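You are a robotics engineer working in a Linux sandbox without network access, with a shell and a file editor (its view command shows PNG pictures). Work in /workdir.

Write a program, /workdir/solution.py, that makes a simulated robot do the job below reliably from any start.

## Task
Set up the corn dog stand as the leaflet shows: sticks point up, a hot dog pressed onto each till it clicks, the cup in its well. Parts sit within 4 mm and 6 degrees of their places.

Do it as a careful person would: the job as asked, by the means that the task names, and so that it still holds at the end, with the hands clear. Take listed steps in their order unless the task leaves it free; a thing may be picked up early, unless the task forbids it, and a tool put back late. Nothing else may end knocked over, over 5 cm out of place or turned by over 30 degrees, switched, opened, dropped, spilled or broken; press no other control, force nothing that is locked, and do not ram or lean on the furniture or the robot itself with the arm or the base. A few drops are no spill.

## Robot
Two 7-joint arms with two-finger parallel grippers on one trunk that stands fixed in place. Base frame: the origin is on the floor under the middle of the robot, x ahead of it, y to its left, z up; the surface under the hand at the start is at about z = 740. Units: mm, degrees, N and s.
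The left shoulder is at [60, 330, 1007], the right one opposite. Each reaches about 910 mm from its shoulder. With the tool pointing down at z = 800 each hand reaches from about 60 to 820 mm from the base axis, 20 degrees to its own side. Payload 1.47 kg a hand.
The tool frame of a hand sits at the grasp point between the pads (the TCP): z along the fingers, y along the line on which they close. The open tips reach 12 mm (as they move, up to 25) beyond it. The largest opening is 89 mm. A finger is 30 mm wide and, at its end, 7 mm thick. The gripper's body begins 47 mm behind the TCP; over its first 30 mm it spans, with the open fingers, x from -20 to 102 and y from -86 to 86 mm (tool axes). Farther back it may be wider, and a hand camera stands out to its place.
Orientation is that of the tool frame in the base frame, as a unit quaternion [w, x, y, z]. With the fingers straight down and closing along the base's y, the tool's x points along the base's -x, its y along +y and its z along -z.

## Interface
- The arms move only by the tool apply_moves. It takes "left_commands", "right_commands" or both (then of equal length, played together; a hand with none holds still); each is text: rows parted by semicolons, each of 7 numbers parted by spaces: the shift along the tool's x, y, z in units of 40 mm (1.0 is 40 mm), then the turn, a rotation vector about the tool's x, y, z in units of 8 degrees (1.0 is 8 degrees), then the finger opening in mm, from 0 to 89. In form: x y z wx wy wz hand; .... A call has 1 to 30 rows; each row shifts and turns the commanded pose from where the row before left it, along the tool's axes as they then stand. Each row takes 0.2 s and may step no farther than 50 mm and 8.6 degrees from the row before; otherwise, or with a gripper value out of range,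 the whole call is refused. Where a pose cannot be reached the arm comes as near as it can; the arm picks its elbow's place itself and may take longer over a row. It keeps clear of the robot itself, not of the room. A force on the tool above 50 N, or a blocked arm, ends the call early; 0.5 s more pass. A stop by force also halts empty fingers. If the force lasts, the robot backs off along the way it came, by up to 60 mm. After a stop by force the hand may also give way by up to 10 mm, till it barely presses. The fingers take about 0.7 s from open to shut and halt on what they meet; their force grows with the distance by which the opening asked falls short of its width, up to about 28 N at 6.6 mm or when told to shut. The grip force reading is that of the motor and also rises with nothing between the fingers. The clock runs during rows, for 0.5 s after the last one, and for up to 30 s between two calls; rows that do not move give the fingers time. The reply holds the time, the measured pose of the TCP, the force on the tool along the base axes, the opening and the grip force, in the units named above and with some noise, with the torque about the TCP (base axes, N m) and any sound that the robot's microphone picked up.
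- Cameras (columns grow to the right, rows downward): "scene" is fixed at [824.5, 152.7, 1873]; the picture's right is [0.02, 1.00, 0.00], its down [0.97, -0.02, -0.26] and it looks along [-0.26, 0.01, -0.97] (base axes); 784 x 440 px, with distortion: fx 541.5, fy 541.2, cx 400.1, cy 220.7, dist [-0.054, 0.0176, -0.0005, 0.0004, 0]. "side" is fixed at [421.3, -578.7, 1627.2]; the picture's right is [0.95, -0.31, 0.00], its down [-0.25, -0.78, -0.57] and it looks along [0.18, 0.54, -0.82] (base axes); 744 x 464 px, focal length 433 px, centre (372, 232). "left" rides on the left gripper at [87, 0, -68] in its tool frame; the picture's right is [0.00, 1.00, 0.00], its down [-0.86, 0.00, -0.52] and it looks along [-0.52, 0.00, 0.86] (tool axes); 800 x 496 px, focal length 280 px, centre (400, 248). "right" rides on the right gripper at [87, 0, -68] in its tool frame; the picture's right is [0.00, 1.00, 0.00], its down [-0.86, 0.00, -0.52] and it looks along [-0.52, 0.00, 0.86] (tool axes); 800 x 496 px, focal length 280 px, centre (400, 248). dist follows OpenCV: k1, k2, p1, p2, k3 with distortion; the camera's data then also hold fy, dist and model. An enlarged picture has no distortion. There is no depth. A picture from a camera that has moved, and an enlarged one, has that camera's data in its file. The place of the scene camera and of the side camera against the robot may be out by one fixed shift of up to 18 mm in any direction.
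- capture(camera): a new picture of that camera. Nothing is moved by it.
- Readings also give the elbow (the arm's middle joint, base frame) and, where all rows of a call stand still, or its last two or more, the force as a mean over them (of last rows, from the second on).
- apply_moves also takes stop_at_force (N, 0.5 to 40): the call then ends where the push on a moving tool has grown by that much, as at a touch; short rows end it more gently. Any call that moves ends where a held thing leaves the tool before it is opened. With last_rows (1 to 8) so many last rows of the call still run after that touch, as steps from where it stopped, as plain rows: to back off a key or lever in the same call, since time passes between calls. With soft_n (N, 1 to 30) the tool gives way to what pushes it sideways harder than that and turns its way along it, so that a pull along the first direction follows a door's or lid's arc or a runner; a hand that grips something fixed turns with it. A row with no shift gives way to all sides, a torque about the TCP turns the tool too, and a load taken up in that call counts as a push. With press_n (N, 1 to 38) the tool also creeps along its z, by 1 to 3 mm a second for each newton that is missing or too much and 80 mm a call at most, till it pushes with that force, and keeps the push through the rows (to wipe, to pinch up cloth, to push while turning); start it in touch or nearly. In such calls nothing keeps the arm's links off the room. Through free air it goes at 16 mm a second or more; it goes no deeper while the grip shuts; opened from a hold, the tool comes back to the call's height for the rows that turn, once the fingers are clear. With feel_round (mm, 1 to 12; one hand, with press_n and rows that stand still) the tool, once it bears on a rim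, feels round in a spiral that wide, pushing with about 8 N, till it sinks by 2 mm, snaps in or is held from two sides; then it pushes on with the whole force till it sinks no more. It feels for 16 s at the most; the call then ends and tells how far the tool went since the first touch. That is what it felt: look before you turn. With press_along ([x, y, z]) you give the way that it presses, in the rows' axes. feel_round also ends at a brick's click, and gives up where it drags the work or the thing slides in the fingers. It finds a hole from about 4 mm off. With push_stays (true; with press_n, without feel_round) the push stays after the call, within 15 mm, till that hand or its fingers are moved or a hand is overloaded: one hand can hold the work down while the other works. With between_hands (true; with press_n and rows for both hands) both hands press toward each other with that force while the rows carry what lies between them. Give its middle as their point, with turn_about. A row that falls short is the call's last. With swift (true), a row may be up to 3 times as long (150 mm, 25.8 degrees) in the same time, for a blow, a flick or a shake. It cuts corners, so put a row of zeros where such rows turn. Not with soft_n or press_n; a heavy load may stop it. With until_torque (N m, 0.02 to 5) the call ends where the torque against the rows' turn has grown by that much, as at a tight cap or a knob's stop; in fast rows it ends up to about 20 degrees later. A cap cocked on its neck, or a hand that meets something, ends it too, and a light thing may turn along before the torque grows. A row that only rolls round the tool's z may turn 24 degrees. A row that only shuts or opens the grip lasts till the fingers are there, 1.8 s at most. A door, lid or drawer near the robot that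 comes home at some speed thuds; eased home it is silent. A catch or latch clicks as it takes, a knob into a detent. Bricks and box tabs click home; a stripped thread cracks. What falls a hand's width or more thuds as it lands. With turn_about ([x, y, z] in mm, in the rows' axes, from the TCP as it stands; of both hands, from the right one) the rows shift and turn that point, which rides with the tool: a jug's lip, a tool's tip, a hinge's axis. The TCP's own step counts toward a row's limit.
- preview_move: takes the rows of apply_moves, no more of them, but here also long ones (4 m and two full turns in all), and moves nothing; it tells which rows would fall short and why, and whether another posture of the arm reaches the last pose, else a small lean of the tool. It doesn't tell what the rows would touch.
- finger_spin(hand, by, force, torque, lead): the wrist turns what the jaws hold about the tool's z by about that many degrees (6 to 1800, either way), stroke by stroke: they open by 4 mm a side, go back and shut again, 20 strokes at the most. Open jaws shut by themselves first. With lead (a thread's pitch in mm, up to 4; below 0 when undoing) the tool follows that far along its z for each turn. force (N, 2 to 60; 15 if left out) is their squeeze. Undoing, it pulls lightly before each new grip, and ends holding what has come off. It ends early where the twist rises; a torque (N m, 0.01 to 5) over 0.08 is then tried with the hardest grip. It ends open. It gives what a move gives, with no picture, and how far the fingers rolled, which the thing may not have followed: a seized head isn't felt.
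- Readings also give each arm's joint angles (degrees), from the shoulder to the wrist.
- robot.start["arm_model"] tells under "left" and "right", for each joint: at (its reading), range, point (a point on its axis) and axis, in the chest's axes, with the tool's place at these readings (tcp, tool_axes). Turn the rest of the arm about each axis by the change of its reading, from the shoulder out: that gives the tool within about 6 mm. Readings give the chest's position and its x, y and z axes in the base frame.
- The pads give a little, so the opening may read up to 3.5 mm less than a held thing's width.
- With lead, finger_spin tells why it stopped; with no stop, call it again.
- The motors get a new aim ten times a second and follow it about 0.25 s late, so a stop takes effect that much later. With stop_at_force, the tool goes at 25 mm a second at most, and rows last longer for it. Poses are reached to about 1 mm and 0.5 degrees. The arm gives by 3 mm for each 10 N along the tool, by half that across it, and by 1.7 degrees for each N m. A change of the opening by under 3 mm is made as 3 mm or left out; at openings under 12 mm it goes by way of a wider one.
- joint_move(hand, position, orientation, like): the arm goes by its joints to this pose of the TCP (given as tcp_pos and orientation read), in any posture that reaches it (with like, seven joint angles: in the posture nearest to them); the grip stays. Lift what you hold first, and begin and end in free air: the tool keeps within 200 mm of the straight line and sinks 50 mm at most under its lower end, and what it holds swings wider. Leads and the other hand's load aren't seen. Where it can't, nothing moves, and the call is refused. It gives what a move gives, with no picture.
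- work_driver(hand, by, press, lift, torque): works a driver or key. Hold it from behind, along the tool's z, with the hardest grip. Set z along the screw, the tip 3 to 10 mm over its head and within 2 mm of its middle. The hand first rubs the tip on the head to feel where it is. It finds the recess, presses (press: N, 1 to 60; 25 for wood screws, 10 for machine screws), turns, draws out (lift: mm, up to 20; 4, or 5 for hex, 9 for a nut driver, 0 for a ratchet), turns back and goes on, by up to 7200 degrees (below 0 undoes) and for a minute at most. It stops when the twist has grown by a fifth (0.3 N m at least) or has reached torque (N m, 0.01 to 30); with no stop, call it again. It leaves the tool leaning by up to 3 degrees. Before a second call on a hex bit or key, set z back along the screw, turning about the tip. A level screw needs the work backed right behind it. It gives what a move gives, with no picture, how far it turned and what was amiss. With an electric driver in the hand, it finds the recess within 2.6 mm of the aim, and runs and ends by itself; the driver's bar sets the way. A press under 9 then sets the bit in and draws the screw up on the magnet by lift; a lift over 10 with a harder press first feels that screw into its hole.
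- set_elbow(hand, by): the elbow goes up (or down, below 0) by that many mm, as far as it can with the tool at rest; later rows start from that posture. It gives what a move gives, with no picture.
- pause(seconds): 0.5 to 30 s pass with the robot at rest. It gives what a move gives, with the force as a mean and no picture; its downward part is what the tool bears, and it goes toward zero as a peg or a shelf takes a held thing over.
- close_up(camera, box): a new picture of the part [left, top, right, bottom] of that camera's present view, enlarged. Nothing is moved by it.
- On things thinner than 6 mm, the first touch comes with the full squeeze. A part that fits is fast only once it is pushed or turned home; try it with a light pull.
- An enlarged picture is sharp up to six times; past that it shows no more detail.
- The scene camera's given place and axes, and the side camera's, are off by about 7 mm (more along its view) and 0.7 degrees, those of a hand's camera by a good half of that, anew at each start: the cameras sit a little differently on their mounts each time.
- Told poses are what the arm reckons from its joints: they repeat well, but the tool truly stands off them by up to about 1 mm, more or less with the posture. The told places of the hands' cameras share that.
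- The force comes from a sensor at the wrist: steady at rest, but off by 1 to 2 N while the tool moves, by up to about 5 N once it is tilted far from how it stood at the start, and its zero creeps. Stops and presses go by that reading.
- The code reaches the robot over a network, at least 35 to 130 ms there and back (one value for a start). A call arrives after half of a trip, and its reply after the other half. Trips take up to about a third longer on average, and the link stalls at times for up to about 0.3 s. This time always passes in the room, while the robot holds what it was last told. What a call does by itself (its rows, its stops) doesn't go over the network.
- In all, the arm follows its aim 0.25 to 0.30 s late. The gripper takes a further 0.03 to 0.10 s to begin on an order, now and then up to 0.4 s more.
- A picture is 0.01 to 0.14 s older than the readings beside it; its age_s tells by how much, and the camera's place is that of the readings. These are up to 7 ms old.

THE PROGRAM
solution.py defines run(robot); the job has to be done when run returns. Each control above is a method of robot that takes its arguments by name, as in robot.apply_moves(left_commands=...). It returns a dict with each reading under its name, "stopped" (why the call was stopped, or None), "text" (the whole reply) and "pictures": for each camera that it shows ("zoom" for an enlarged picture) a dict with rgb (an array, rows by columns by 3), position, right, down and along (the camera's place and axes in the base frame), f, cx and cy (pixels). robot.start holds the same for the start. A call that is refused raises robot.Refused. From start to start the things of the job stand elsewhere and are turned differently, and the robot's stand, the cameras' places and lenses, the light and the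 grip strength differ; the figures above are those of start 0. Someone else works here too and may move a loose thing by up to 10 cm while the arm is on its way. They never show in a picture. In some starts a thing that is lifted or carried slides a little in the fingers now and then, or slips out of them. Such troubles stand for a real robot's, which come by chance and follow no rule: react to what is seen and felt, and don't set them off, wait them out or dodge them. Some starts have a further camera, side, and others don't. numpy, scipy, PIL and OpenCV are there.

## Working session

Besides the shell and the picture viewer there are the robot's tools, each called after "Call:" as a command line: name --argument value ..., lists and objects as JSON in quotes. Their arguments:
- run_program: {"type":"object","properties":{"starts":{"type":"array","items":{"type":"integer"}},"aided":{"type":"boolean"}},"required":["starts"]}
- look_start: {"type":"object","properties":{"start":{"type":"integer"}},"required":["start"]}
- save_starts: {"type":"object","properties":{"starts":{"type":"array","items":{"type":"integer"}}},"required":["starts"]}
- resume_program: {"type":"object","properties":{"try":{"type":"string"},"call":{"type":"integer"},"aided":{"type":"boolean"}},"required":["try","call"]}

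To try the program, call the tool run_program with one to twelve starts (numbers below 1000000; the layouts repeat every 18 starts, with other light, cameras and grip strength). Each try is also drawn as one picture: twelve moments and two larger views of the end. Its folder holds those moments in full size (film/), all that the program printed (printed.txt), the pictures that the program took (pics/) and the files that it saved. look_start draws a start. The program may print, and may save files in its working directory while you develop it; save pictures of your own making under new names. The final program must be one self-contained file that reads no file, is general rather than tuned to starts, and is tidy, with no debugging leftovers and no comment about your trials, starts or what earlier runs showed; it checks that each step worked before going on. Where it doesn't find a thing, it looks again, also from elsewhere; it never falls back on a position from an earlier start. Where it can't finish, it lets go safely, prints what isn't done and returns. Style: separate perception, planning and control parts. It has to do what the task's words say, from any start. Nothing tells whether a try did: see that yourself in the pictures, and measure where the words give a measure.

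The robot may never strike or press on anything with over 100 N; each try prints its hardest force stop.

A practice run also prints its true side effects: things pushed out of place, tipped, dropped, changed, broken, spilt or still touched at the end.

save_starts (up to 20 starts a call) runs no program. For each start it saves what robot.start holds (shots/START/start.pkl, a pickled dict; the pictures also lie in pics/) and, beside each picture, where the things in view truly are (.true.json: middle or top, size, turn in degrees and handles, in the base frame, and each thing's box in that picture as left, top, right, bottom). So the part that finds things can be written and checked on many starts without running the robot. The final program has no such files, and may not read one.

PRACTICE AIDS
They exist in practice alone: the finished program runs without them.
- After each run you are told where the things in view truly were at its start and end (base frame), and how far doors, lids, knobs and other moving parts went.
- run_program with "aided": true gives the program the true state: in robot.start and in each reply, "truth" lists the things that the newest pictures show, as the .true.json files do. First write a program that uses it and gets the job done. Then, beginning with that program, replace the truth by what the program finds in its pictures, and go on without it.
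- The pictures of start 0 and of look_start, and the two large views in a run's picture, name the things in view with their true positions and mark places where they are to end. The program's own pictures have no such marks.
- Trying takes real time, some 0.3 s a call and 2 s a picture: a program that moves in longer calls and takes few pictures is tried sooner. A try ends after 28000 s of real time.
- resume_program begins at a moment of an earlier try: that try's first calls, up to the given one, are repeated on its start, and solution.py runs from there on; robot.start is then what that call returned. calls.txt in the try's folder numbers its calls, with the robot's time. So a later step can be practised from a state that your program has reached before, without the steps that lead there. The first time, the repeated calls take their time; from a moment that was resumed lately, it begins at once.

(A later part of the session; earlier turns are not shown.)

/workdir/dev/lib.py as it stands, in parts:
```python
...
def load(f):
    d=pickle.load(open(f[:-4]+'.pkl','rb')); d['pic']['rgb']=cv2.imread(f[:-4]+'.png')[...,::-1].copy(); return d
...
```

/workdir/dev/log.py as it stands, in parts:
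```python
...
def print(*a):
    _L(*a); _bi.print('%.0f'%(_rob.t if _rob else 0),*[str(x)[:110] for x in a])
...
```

```bash
cd /workdir && ls runs | tail -20; grep -n "Setback" runs/016_start37/log.txt; sed -n 335,400p runs/016_start37/log.txt | cut -c1-175 | sed 's/  */ /g'
```

```text
015_start18
015_start21
015_start22
015_start25
015_start26
015_start27
015_start29
015_start31
015_start32
015_start33
015_start34
015_start35
016_start37
016_start38
016_start41
016_start42
016_start44
016_start45
016_start46
016_start48
395:Setback: the hot dog doesn't go in.
 202 333.4 push_till_click<press_on r [688.1 93.9 918.8] F [0.8 1.3 1.2] w 20.5 27.8 STOP 12 snap
 203 334.2 press_on<set_in r [685.8 92.8 918.9] F [ 3.3 2.5 -0.6] w 20.5 28.0 
 204 335.4 fingers<let_go r [685.9 92.9 919. ] F [ 1.9 1.6 -1.2] w 30.4 0.0 
 205 337.0 let_go<press_on r [636.6 76.7 937.3] F [ 1.5 1.4 -1.1] w 30.4 0.1 
== CHOOSE hot dog right [ 701.4 -241. 759.8] direct True cost 0.7 lean 40 foot [55.2 0. 68.1] (2.5s)
 206 341.6 J take<fetch r [ 687.6 -163.5 923.7] F [0.5 0. 0.2] w 30.4 0.1 
 207 343.6 J take<fetch r [ 702.7 -264.5 836.2] F [ 0.3 1.1 -1.7] w 30.4 0.0 
 208 PIC 056_take right
 . measure_lying hot dog mid [ 701.4 -243.2 759.7] ax [ 1. -57. -0.] g1.00 err [-0.6 -0.2 -0.3] tilt 90 71/74 11/11 11/11 0/0 v[-0.2 0.1 2.2 -0.1 -0. -0.2] 
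 209 344.6 take<fetch r [ 701.7 -266.4 836.7] F [ 0.3 1.6 -1.9] w 30.4 0.0 
 210 347.6 take<fetch r [ 701.6 -266.2 775.7] F [ 0.5 1.2 -1.8] w 30.4 0.1 
 211 348.8 fingers<take r [ 701.7 -266.7 776.4] F [ 0.6 1.4 -1.2] w 19.5 27.9 
 212 PIC 057_take right
 . check_in_hand hot dog mid [ 701.1 -242.9 759.7] ax [ 1. -57. -0.] g0.91 err [ 0.1 0.1 -0.3] tilt 90 | True 46/54 8/11 10/11 0/0 v[-0.1 0. -0.3 0.2 0. -2.8] 
 213 350.6 take<fetch r [ 701.7 -267. 836.5] F [ 0.4 1. -2.5] w 19.5 27.7 
 214 352.8 J bring_near<set_in r [ 706.5 -203.2 903.1] F [ 0.4 0.6 -0.7] w 19.5 28.1 
 215 354.8 J bring_near<set_in r [ 622.3 -6.8 1002.1] F [ 1.4 1.4 -1.5] w 19.5 27.9 
 216 PIC 058_bring_near right
 . measure_block [720.2 38. 775.6] -72.9 | 1.00 
 . check_in_hand hot dog mid [637.9 -2. 978.6] ax [ 0. 0. 57.] g0.91 err [-0.1 1. -0.4] tilt 0 | True 51/57 8/11 10/11 0/0 v[-0.1 -0.1 0.4 -0. 0. -0.3] 
 217 357.3 press_on<set_in r [ 699.3 49.6 1002.1] F [ 1.3 1.5 -1.3] w 19.5 27.2 
 218 PIC 059_press_on right
 . measure_standing stick mid [715.4 54.3 820.6] ax [ 0. 0. 57.] g1.01 err [-0.6 0.3 -0.4] tilt 0 86/89 0/0 15/22 0/0 v[ 0.1 -0.1 -0. -0.2 0.2 0.6] 
 219 359.6 press_on<set_in r [699.7 49.3 989. ] F [ 1.5 1.3 -1.4] w 19.5 27.9 
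 220 362.2 press_on<set_in r [699.5 50.3 965.6] F [ 1.4 1.7 -1.7] w 19.5 27.6 
 221 364.9 press_on<set_in r [699. 49. 933.2] F [ 1.6 1.5 -1.6] w 19.5 27.7 STOP 10 
 222 366.7 press_on<set_in r [ 698.4 49.1 1003. ] F [ 1.3 1.6 -1.8] w 19.5 27.3 
 223 368.3 J bring_near<set_in r [ 621.9 -6.3 1002. ] F [ 1.7 1.9 -1.3] w 19.5 27.6 
 224 PIC 060_bring_near right
 . measure_block [720.2 38.1 775.7] -73.0 | 0.98 
 . check_in_hand hot dog mid [637.5 -1.5 978.4] ax [ 0. 0. 57.] g0.91 err [-0.5 0.5 0.4] tilt 0 | True 50/58 9/11 9/11 0/0 v[-0.1 -0. -0.2 -0.1 0. -0.1] 
 225 370.7 J measure_load<set_in l [ 661.7 110.2 1050.6] F [ 1.1 -0.5 1.7] w 20.1 0.1 
 226 372.3 fingers<measure_load l [ 661.4 111. 1050.5] F [ 1. -0.6 1.6] w 88.7 0.1 
 227 PIC 061_measure_load left
 228 375.2 J park<measure_load l [ 342.6 619.6 1072.3] F [0.5 0.2 0.3] w 88.7 0.1 
 . measure_block [720.1 37.7 776. ] -73.2 | 0.97 
 . measure_in_hand hot dog mid [638.2 -1.3 977.9] ax [ 0. 0. 57.] g0.92 err [ 0.2 0.7 -0.1] tilt 0 90/103 22/22 20/22 0/0 v[ 0.7 -0. -0.6 -0. 0.2 0.8] 
 229 378.7 press_on<set_in r [ 699.3 49.9 1000.9] F [ 1.5 1.4 -1.6] w 19.5 27.8 
 230 PIC 062_press_on right
 . measure_standing None 24/89 0/0 19/22 0/0 v[ 0. 0.1 0. -0.9 0.5 0.2] 
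 231 380.3 press_on<set_in r [699.6 53.1 990. ] F [ 1.5 1.3 -1.5] w 19.5 28.3 
 232 382.3 press_on<set_in r [699.4 53.8 965.4] F [ 1.3 1.6 -1.2] w 19.5 27.6 
 233 385.9 press_on<set_in r [700.2 50. 908. ] F [ 1.6 1.3 -1.6] w 19.5 28.1 
 234 388.1 press_on<set_in r [ 699.3 50.3 1001.3] F [ 1.5 1.4 -1.7] w 19.5 27.7 
 235 389.9 J bring_near<set_in r [ 622. -6. 1001.9] F [ 1.4 1.6 -1.3] w 19.5 28.2 
 236 PIC 063_bring_near right
 . measure_block [720.7 37.7 775.9] -72.8 | 1.00 
 . check_in_hand hot dog mid [637.9 -1.2 978.5] ax [-0. 0. 57.] g0.91 err [-0.1 -0.2 0.5] tilt 0 | True 50/57 9/11 9/11 0/0 v[-0.1 0.2 -0.2 -0.1 0. -0.7] 
 237 392.3 J measure_load<set_in l [ 663. 110. 1049.6] F [ 1.2 -0.3 1.1] w 88.7 0.1 
 238 PIC 064_measure_load left
 239 394.4 J park<measure_load l [ 341.1 621.3 1071.9] F [0.6 0.2 0.5] w 88.7 0.0 
 . measure_block [719.9 39. 775.8] -73.2 | 0.99 
 . measure_in_hand hot dog mid [638.7 -1. 978.4] ax [-0. 0. 57.] g0.92 err [0.7 0. 0.4] tilt 0 100/105 19/22 20/22 0/0 v[ 0.7 0.2 -0.3 -0.1 0.1 0.3] 
 240 398.1 press_on<set_in r [ 699.4 49.2 1001.8] F [ 1.5 1.3 -1.6] w 19.5 28.5 
 241 PIC 065_press_on right
 . measure_standing None 25/90 0/0 16/22 0/0 v[ 0. -0.2 -0. 1.8 0.4 0.1] 
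 242 399.6 press_on<set_in r [695.5 52.5 989.6] F [ 1.6 1.4 -1.6] w 19.5 28.2 
 243 401.6 press_on<set_in r [694.9 53.4 965.4] F [ 1.6 1.5 -1.4] w 19.5 28.4 
 244 405.2 press_on<set_in r [699.1 50.9 908.1] F [ 1.4 1.4 -1.6] w 19.5 28.5 
 245 407.5 press_on<set_in r [ 699.3 49.5 1001.5] F [ 1.6 1.5 -1.5] w 19.5 28.4 
Setback: the hot dog doesn't go in.
 246 408.7 J put_aside<empty_hands r [ 700.1 49.4 1061.9] F [ 1.5 1.5 -1.7] w 19.5 28.3 
 247 410.4 J put_aside<empty_hands r [ 670.9 -158.8 902.8] F [ 0.5 1. -0.8] w 19.5 27.7 
 248 412.0 J put_aside<empty_hands r [ 573.5 -267.6 838.1] F [ 0.5 1.1 -2.1] w 19.5 28.0 
 249 412.9 put_aside<empty_hands r [ 573.6 -267.8 838.6] F [ 0.3 1.1 -2.3] w 19.5 27.9 
 250 415.6 put_aside<empty_hands r [ 573.7 -268.5 785.5] F [ 0.4 1.2 -2.2] w 19.5 28.0 
```

```bash
cd /workdir && sed -n 400,440p runs/016_start37/log.txt | cut -c1-175 | sed 's/  */ /g'; cat dev/rep.py | head -70; python - <<'E'
import pickle,glob,numpy as np
for n in (59,60,61,62,63,65):
    f=glob.glob('runs/016_start37/%03d_*.pkl'%n)[0]; d=pickle.load(open(f,'rb'))
    print(f[-22:],[(t['name'],np.round(t['centre']).tolist(),t['tilt']) for t in d['truth'] if 'stick' in t['name'] and 'rest' not in t['name']])
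E
```

```text
 250 415.6 put_aside<empty_hands r [ 573.7 -268.5 785.5] F [ 0.4 1.2 -2.2] w 19.5 28.0 
 251 417.0 put_aside<empty_hands r [ 573.3 -267.2 777.7] F [ 0.6 0.9 -2.5] w 19.5 27.9 
 252 418.2 fingers<let_go r [ 573. -267.2 777.8] F [ 0.5 1. -2. ] w 30.4 0.0 
 253 419.8 let_go<put_aside r [ 572.4 -266.7 837.8] F [ 0.7 1.2 -1.8] w 30.4 0.0 
 254 425.3 J park<overviews r [ 341.1 -620.7 1072.7] F [-0.2 -0.1 -0.3] w 30.4 0.0 
 255 PIC 066_overviews scene
 . find_leaflet [882. -4. 740.] 3.0 
 . find_block [720.5 37.2 776. ] -73.2 
 . find_tray [700. 338. 740.] 177.0 
 . find_tray [ 682. -242. 740.] 3.0 
 256 428.8 J examine_stand<_es2 r [ 535.8 -465.2 1007.7] F [-1. -1.1 0.8] w 30.4 0.1 
 257 430.8 J examine_stand<_es2 r [523.7 45.6 950.6] F [ 1.8 1.5 -1.4] w 30.4 0.0 
 258 432.4 fingers<examine_stand r [523.7 45.7 950.9] F [ 1.9 1.5 -1.5] w 88.7 0.0 
 259 PIC 067_examine_stand right
 260 435.2 J examine_stand<_es2 r [ 611.4 -33.2 1036.5] F [ 1.1 0.9 -1.3] w 88.7 0.0 
 261 PIC 068_examine_stand right
 . measure_block [720.3 37.7 775.3] -73.1 | 0.99 
 . measure_block [719.8 38. 775. ] -73.0 | 0.99 
 . measure_block [720.3 37.7 775.3] -73.1 | 0.99 
 . measure_standing stick mid [742.4 -33.7 820.4] ax [ 0. 0. 57.] g1.01 err [-0.6 -0.7 -0.6] tilt 0 117/120 0/0 22/22 0/0 v[-0.1 0.2 0.2 -0.3 0.2 0.6] 
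 . measure_standing stick mid [729.1 10.1 820.3] ax [ 0. 0. 57.] g1.00 err [-0.9 0.1 -0.7] tilt 0 116/119 0/0 22/22 0/0 v[ 0.1 0.1 0. -0.2 0.2 -0.2] 
 . measure_standing None 33/118 0/0 18/22 0/0 v[-0.1 0.1 -0.1 -2.2 -1.3 0.1] 
 . measure_standing hot dog mid [679.8 187.5 894.9] ax [ 2. 1. 57.] g0.98 err [-0.2 -0.5 -0.1] tilt 2 137/139 21/22 22/22 0/0 v[ 0.1 0.1 0.7 -1.2 1.5 -2.5] 
 . measure_standing hot dog mid [692.9 144.8 894.9] ax [ 2. 1. 57.] g0.98 err [-1.1 -0.2 -0.1] tilt 2 148/148 22/22 22/22 0/0 v[ 0.2 0.2 0.7 -1.7 1.2 -1.6] 
 . measure_standing hot dog mid [705.7 99.9 895. ] ax [ 1. 1. 57.] g0.98 err [-1.3 -0.1 0. ] tilt 2 146/148 22/22 22/22 0/0 v[ 0.1 0.2 0.8 -1.2 1.1 -2.2] 
stand [4.7 5.1 4.1] 8
 262 438.8 J park<rods_on_tray r [ 578. -427. 1036.8] F [ 0. -0.1 0.4] w 88.7 0.1 
 263 440.1 J park<rods_on_tray r [ 341.4 -619.4 1073. ] F [-0.6 -0.1 -0.5] w 88.7 0.1 
 264 446.3 J rods_on_tray<examine_rods l [698.7 386.7 884. ] F [ 0. -0.6 0.8] w 88.7 0.0 
 265 PIC 069_rods_on_tray left
 . find_tray [700. 338. 740.] 177.0 
 . measure_tray [697. 337.4 740. ] 177.8 
 266 452.7 J park<overviews l [ 341. 620.7 1071.9] F [0.4 0. 0.3] w 88.7 0.1 
 267 PIC 070_overviews scene
 268 456.2 J stray_rod<examine_rods l [ 522.6 -1.2 1004.1] F [ 0. 0.1 -0.2] w 88.7 0.1 
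 269 457.6 J stray_rod<examine_rods l [620.2 -70.2 883.7] F [ 0.4 0.1 -0.5] w 88.7 0.1 
 270 PIC 071_stray_rod left
 271 459.9 J stray_rod<examine_rods l [586.2 -66.9 913.5] F [ 0. 0.2 -0.3] w 88.7 0.1 
 272 461.4 J stray_rod<examine_rods l [608.5 -0.2 868.4] F [ 0.5 -0.6 0.3] w 88.7 0.1 
 273 PIC 072_stray_rod left
 . measure_stray stick mid [666.6 -27.9 771. ] ax [53. -4. 21.] g0.96 err [-1.4 0.1 1. ] tilt 68 144/148 17/22 19/22 0/0 v[28.1 0.2 18.3 0.2 21.8 -4.1] (1.8s)
import pickle,glob,json,sys,time,os
os.chdir('/workdir')
for f in sorted(glob.glob('src/*.py'))+['dev/truth.py','dev/all.py']: exec(compile(open(f).read(),f,'exec'))
np.set_printoptions(precision=1,suppress=True,linewidth=190)
KINDS={k.name:k for k in (STICK,HOT_DOG,CUP)}
def unplain(x):
    if isinstance(x,tuple) and x and isinstance(x[0],str) and x[0]=='Pose': return Pose(x[1],x[2])
    if isinstance(x,tuple) and x and isinstance(x[0],str) and x[0]=='Part': return Part(KINDS[x[1]],*x[2:])
    if isinstance(x,dict): return {({260.0:STICK_REST,270.0:RIBBED_BOARD}.get(k,k) if isinstance(k,float) else k):unplain(v) for k,v in x.items()}
    if isinstance(x,list): return [unplain(v) for v in x]
    return x
_models={}
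class Shot:
    """a saved picture with the program's state at that time"""
    def __init__(s,run,n,mounts=None):
        s.f=n if isinstance(n,str) else glob.glob(f'runs/{run}*/%03d_*.pkl'%n)[0]; s.f=s.f[:-4]
        d=s.d=pickle.load(open(s.f+'.pkl','rb')); d['pic']['rgb']=cv2.imread(s.f+'.png')[...,::-1].copy()
        s.camera=d['camera']; s.truth=d['truth']; sc=unplain(d['scene']); sc['stand']={(KINDS[k],n):v for (k,n),v in sc['stand'].items()} if 'stand' in sc else {**{(STICK,n):v for n,v in sc['sticks'].items()},**{(HOT_DOG,n):v for n,v in sc['hot_dogs'].items()}}; s.scene=Scene(**{k:v for k,v in sc.items() if k in Scene.__dataclass_fields__}); s.loads=unplain(d['loads'])
        class R:
            start=d['last']
            def capture(_,camera): return {'pictures':{camera:d['pic']}}
        a=s.arms=Arms.__new__(Arms); a.robot=R(); a.readings=dict(d["last"]); a.clicks=0
        key=repr(d['last']['chest position'])
        if key not in _models:
            chest=Pose(np.array(d['last']["chest position"], float), np.array(d['last']["chest axes"], float).T)
            _models[key]={h:ArmModel(d['last']['arm_model'][h],chest) for h in HANDS}
        a.models=_models[key]
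        c=s.cameras=Cameras.__new__(Cameras); c.robot=R(); c.arms=a; c.fixed=unplain(d['fixed']); c.mounts=mounts or unplain(d['mounts']); c.calibrated=set(HANDS) if mounts else d['calibrated']
        s.view=c.look(s.camera); s.tool=a.pose(s.camera) if s.camera in HANDS else None
        s.lay=int(s.f.split('start')[1].split('/')[0])%18
    def true(s,name): return [t for t in s.truth or [] if name in t['name']]
    def held(s,h=None):
        h=h or next(iter(s.loads)); return s.loads[h].moved(s.arms.pose(h))
def files(run,tag=''): return sorted(glob.glob(f'runs/{run}*/[0-9][0-9][0-9]_{tag}*.pkl'))
def tscene(lay): return scene_from_truth(ALL[lay],LEAF[lay])
def draw(view,outs,name=None,scale=2,fit=None,crop=None):
    im=view.rgb*(0.55+0.45*view.open[...,None]); im=cv2.resize(im.astype(np.uint8),None,fx=scale,fy=scale,interpolation=cv2.INTER_CUBIC)
    for o in outs:
        p,n,s=in_picture(view,o)
        for i,(a,b) in enumerate(zip(p,s)):
            if abs(a).max()<5000: cv2.circle(im,tuple(int(round(((x+.5)*scale-.5)*16)) for x in a),16,(0,255,0) if b and (fit is None or fit[i]) else (255,0,255) if b else (0,0,255),-1,cv2.LINE_AA,4)
    if crop is not None: im=im[max(crop[1],0)*scale:crop[3]*scale,max(crop[0],0)*scale:crop[2]*scale]
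    if name: cv2.imwrite(name,im[...,::-1])
    return im
def around(view,pts,m=25):
    p=view.project(pts); return [int(p[:,0].min()-m),int(p[:,1].min()-m),int(p[:,0].max()+m),int(p[:,1].max()+m)]
def sheet(ims,name='/tmp/m.png',W=1800):
    rows=[];row=[];w=0
    for im in ims:
        if w+im.shape[1]>W and row: rows.append(row);row=[];w=0
        row.append(im[:,:W]); w+=im.shape[1]+4
    rows.append(row); H=sum(max(i.shape[0] for i in r)+4 for r in rows); out=np.zeros((H,W,3),np.uint8); y=0
    for r in rows:
        x=0
        for im in r: out[y:y+im.shape[0],x:x+im.shape[1]]=im; x+=im.shape[1]+4
        y+=max(i.shape[0] for i in r)+4
    cv2.imwrite(name,out[...,::-1])
def recal(run,verbose=False):
    """mounts of an old run, calibrated anew"""
    out={}
    for h in HANDS:
        S=[s for s in (Shot(run,f) for f in files(run,'calibrate')) if s.camera==h][:4]
        m0=S[0].cameras.mounts[h]; m,sup=calibrate_on_fingers([s.view for s in S],m0,np.mean([s.arms.width(h) for s in S]))
        vs=[s.view.posed(s.tool@m) for s in S]; B=tscene(S[0].lay).block
        for hs in (10,0.02):
            m2,b,sup2=calibrate_on_block(vs,m,B,hs)
            if verbose: d=m0.inverse()@m2; print(run,h,'%.2f %.2f'%(sup,sup2),d.p,np.round(Rotation.from_matrix(d.R).as_rotvec()*57.3,2).tolist(),b.p-B.p)
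        out[h]=m2
    return out
def mounts_of(run): return {h:Pose(*v) for h,v in pickle.load(open('/tmp/mounts.pkl','rb'))[run].items()}
art37/059_press_on.pkl [('pointed stick', [743.0, -33.0, 821.0], 0), ('pointed stick', [730.0, 10.0, 821.0], 0), ('pointed stick', [716.0, 54.0, 821.0], 0), ('pointed stick', [704.0, 99.0, 821.0], 2), ('pointed stick', [691.0, 143.0, 821.0], 2), ('pointed stick', [678.0, 187.0, 821.0], 2)]
t37/060_bring_near.pkl [('pointed stick', [743.0, -33.0, 821.0], 0), ('pointed stick', [730.0, 10.0, 821.0], 0), ('pointed stick', [639.0, -2.0, 892.0], 1), ('pointed stick', [705.0, 99.0, 821.0], 2), ('pointed stick', [691.0, 144.0, 821.0], 2), ('pointed stick', [678.0, 187.0, 821.0], 2)]
7/061_measure_load.pkl [('pointed stick', [743.0, -33.0, 821.0], 0), ('pointed stick', [730.0, 10.0, 821.0], 0), ('pointed stick', [639.0, -2.0, 891.0], 1), ('pointed stick', [705.0, 99.0, 821.0], 2), ('pointed stick', [691.0, 144.0, 821.0], 2), ('pointed stick', [678.0, 187.0, 821.0], 2)]
art37/062_press_on.pkl [('pointed stick', [743.0, -33.0, 821.0], 0), ('pointed stick', [730.0, 10.0, 821.0], 0), ('pointed stick', [668.0, -28.0, 770.0], 68), ('pointed stick', [705.0, 99.0, 821.0], 2), ('pointed stick', [691.0, 144.0, 821.0], 2), ('pointed stick', [678.0, 187.0, 821.0], 2)]
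t37/063_bring_near.pkl [('pointed stick', [743.0, -33.0, 821.0], 0), ('pointed stick', [730.0, 10.0, 821.0], 0), ('pointed stick', [668.0, -28.0, 770.0], 68), ('pointed stick', [705.0, 99.0, 821.0], 2), ('pointed stick', [691.0, 144.0, 821.0], 2), ('pointed stick', [678.0, 187.0, 821.0], 2)]
art37/065_press_on.pkl [('pointed stick', [743.0, -33.0, 821.0], 0), ('pointed stick', [730.0, 10.0, 821.0], 0), ('pointed stick', [668.0, -28.0, 770.0], 68), ('pointed stick', [705.0, 99.0, 821.0], 2), ('pointed stick', [691.0, 144.0, 821.0], 2), ('pointed stick', [678.0, 187.0, 821.0], 2)]
```

```bash
cd /workdir && cat src/b_see2.py; grep -n "^def \|^class \|    def " src/b_see.py
```

```text
# ---- finding things anywhere on the table, by their colours and shapes ----------------

# Middle and half range of brightness, red against green, and blue against both, all as
# logarithms and taken against the table's own.
WOOD = ((0.60, -0.08, -0.07), (0.42, 0.19, 0.19))
PALE_WOOD = ((0.70, -0.14, 0.02), (0.50, 0.19, 0.25))
BLUE = ((0.10, -0.60, 0.85), (0.70, 0.38, 0.45))
WHITE = ((0.70, -0.19, 0.25), (0.58, 0.16, 0.17))
RED = ((-0.15, 0.48, -0.45), (0.70, 0.28, 0.40))
GREY = ((0.00, -0.22, 0.30), (1.40, 0.15, 0.20))
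COLOUR_OF = {STICK: PALE_WOOD, HOT_DOG: RED}

CELL = 2.0
TABLE_GRID = np.stack(np.meshgrid(np.arange(260.0, 1060.0, CELL), np.arange(-660.0, 660.0, CELL),
                                  indexing="ij"), -1)


def at_height(places, z):
    return np.concatenate([places, np.full_like(places[..., :1], z)], -1)


def likeness(view, colour, table_z):
    """For each pixel, how well it has this colour: 0 to 1."""
    red, green, blue = cv2.split(np.log(cv2.GaussianBlur(view.rgb, (0, 0), 0.6) + 8.0))
    tints = cv2.merge([(red + green + blue) / 3, red - green, blue - (red + green) / 2])
    table = at_height(TABLE_GRID[70:280:4, 100:-100:4].reshape(-1, 2), table_z)
    table = table[view.sees(table)]
    table_tint = np.median(sample(tints, view.project(table)) if len(table) else tints.reshape(-1, 3), 0)
    off = ((tints - table_tint - np.float32(colour[0])) / np.float32(colour[1])) ** 2
    return np.exp(-(off * off).sum(2))


class TopView:
    """A picture of one value per pixel, laid onto a level plane over the table."""

    BORDER = 150        # cells; templates reach no farther

    def __init__(self, view, image, z):
        laid = sample(image * view.open, view.project(at_height(TABLE_GRID, z)))
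        self.cells = np.pad(laid, self.BORDER)

    def mean(self, template, yaw=0.0):
        """For each place, the mean value at the template's points, with it laid there at this yaw."""
        rows, columns = TABLE_GRID.shape[:2]
        offsets = np.rint(template @ turn(UP * yaw)[:2, :2].T / CELL).astype(int) + self.BORDER
        total = np.zeros((rows, columns), np.float32)
        for i, j in offsets:
            total += self.cells[i:i + rows, j:j + columns]
        return total / len(offsets)


def lattice(xs, ys):
    return np.array([(x, y) for x in xs for y in ys], float)


def frame_points(length, width, along=8, across=3):
    """Points round a rectangle."""
    x, y = length / 2, width / 2
    return np.vstack([lattice(np.linspace(-x, x, along), (-y, y)),
                      lattice((-x, x), np.linspace(-y, y, across + 2)[1:-1])])


def best_places(score_at, yaws, count=1, footprint=(60.0, 60.0)):
    """The highest peaks of score_at(yaw) over places and yaws, as (score, x, y, yaw), best first."""
    best = np.full(TABLE_GRID.shape[:2], -np.inf, np.float32)
    best_yaw = np.zeros_like(best)
    for yaw in yaws:
        score = score_at(yaw)
        best_yaw[score > best] = yaw
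        best = np.maximum(best, score)
    peaks = []
    for _ in range(count):
        cell = np.unravel_index(best.argmax(), best.shape)
        peaks.append((float(best[cell]), *TABLE_GRID[cell], float(best_yaw[cell])))
        offsets = (TABLE_GRID - TABLE_GRID[cell]) @ turn(UP * best_yaw[cell])[:2, :2]
        best[(np.abs(offsets) < footprint).all(2)] = -np.inf
    return peaks


def find_block(view, table_z):
    """The block's pose, or None."""
    length, width, height = BLOCK_SIZE
    z = table_z + height
    wood = TopView(view, likeness(view, WOOD, table_z), z)
    inside, outside = frame_points(length - 14, width - 14), frame_points(length + 50, width + 50)
    (score, x, y, yaw), = best_places(lambda yaw: wood.mean(inside, yaw) - wood.mean(outside, yaw),
                                      np.radians(np.arange(0, 180, 3)))
    if score < 0.5:
        return None
    fits = []
    for guess in (flat_pose(x, y, z, yaw), flat_pose(x, y, z, yaw + np.pi)):
        fit = fit_outline([view], lambda values, _: block_outline(slid(guess, values), view.pose.p, []),
                          [8, 8, 12, 0.05], (6, 3, 2))
        fits.append((fit.merit(), slid(guess, fit.values * [1, 1, 0, 1])))
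    return max(fits, key=lambda fit: fit[0])[1]


def find_tray(view, tray, table_z):
    """The tray's pose, or None."""
    colours = {STICK_REST: (BLUE,), RIBBED_BOARD: (WHITE, RED)}[tray]
    own = TopView(view, sum(likeness(view, colour, table_z) for colour in colours).clip(0, 1),
                  table_z + tray.plate)
    inside = frame_points(tray.length - 12, tray.width - 12, 12, 4)
    outside = frame_points(tray.length + 36, tray.width + 36, 12, 4)
    (score, x, y, yaw), = best_places(lambda yaw: own.mean(inside, yaw) - own.mean(outside, yaw),
                                      np.radians(np.arange(0, 180, 3)))
    return flat_pose(x, y, table_z, yaw) if score > 0.5 else None


def find_leaflet(view, table_z):
    """The leaflet's pose, or None. It faces the robot and leans away from it."""
    white = likeness(view, WHITE, table_z)
    strips = []
    for share, sign in ((-0.07, -1), (0.06, 1), (0.5, 1), (0.94, 1), (1.07, -1)):
        x, y = share * LEAFLET_DEPTH, LEAFLET_WIDTH / 2
        layer = TopView(view, white, table_z + share * LEAFLET_HEIGHT)
        strips.append((layer, lattice([x], np.linspace(12 - y, y - 12, 8)), sign / (2.5 + sign / 2)))
        if sign > 0:
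            strips += [(layer, lattice([x], (12 - y, y - 12)), 0.2), (layer, lattice([x], (-y - 14, y + 14)), -0.2)]
    (score, x, y, yaw), = best_places(
        lambda yaw: sum(weight * layer.mean(points, yaw) for layer, points, weight in strips),
        np.radians(np.arange(-45, 46, 3)))
    return flat_pose(x, y, table_z, yaw) if score > 0.6 else None


def find_rods(view, kind, table_z, z, count=9):
    """Sticks or hot dogs that lie at about this height, as (score, part); either end may be the foot."""
    top = TopView(view, likeness(view, COLOUR_OF[kind], table_z), z)
    half, flank = kind.length / 2, kind.radius + 5.0
    stretches = [np.linspace(6 - half, -4, 7), np.linspace(4, half - 6, 7)]
    beyond = np.array([-14.0, -7.0, 7.0, 14.0]) + [-half, -half, half, half]
    core = (-0.6 * kind.radius, 0.6 * kind.radius) if kind is HOT_DOG else (0.0,)

    def ridge(xs, yaw):
        flanks = [top.mean(lattice(xs, [y]), yaw) for y in (-flank, flank)]
        return top.mean(lattice(xs, core), yaw) - np.maximum(*flanks)

    def score_at(yaw):
        return np.minimum(*(ridge(xs, yaw) for xs in stretches)) - 0.6 * ridge(beyond, yaw).clip(0)

    peaks = best_places(score_at, np.radians(np.arange(0, 180, 2)), count, (half, kind.radius + 7.0))
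    return [(score, Part(kind, np.array([x, y, z]) - half * heading(yaw), heading(yaw)))
            for score, x, y, yaw in peaks if score > 0.15]


def find_cups(view, table_z, count=3):
    """Where the standing cup may be, as (score, part): its mouth is a disc of plain grey."""
    grey = likeness(view, GREY, table_z)
    dark_grey = grey * (1 - likeness(view, WHITE, table_z))
    plain, dark = (TopView(view, image, table_z + CUP.length) for image in (grey, dark_grey))
    disc = np.vstack([radius * circle(count) for radius, count in ((8, 4), (17, 10), (25, 16))])
    score = (0.5 * plain.mean(disc) + 0.5 * dark.mean(25 * circle(24))
             - 0.7 * dark.mean(37 * circle(24)) - 0.3 * plain.mean(37 * circle(24)))
    return [(score, Part(CUP, np.array([x, y, table_z]), UP))
            for score, x, y, _ in best_places(lambda _: score, [0.0], count, (40.0, 40.0)) if score > 0.25]
6:def told_pose(picture):
12:class View:
15:    def __init__(self, picture, pose):
29:    def project(self, points):
33:    def sees(self, points):
39:    def posed(self, pose):
45:    def among(self, parts):
51:    def without(self, *solids):
62:def ball_solids(centres, radii):
67:def part_solid(part, margin):
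72:def box_solid(pose, size):
76:def leaflet_solid(leaflet, margin):
80:def sample(image, pixels):
89:def circle(count):
97:class Outline:
104:    def join(*outlines):
108:    def moved(self, pose):
112:def straight_edges(corners, spacing):
120:def rectangle_outline(length, width, z):
125:def finger_outline(opening):
132:def ring_outline(centre, radius, count):
137:def block_outline(block, eye, holes):
150:def tray_outline(tray, pose, with_rails):
157:def side_outline(part, eye, distances):
168:def end_outline(part, eye, way, count=11):
188:def in_picture(view, outline):
195:def nearest_edges(view, pixels, normals, reach):
212:class Fit:
217:    def support(self, which=slice(None), unseen=0.0):
222:    def merit(self):
226:def fit_outline(views, outline_of, spread, reaches, start=None):
235:    def pixels_at(trial):
259:def nudge(values):
264:def slid(pose, values):
```

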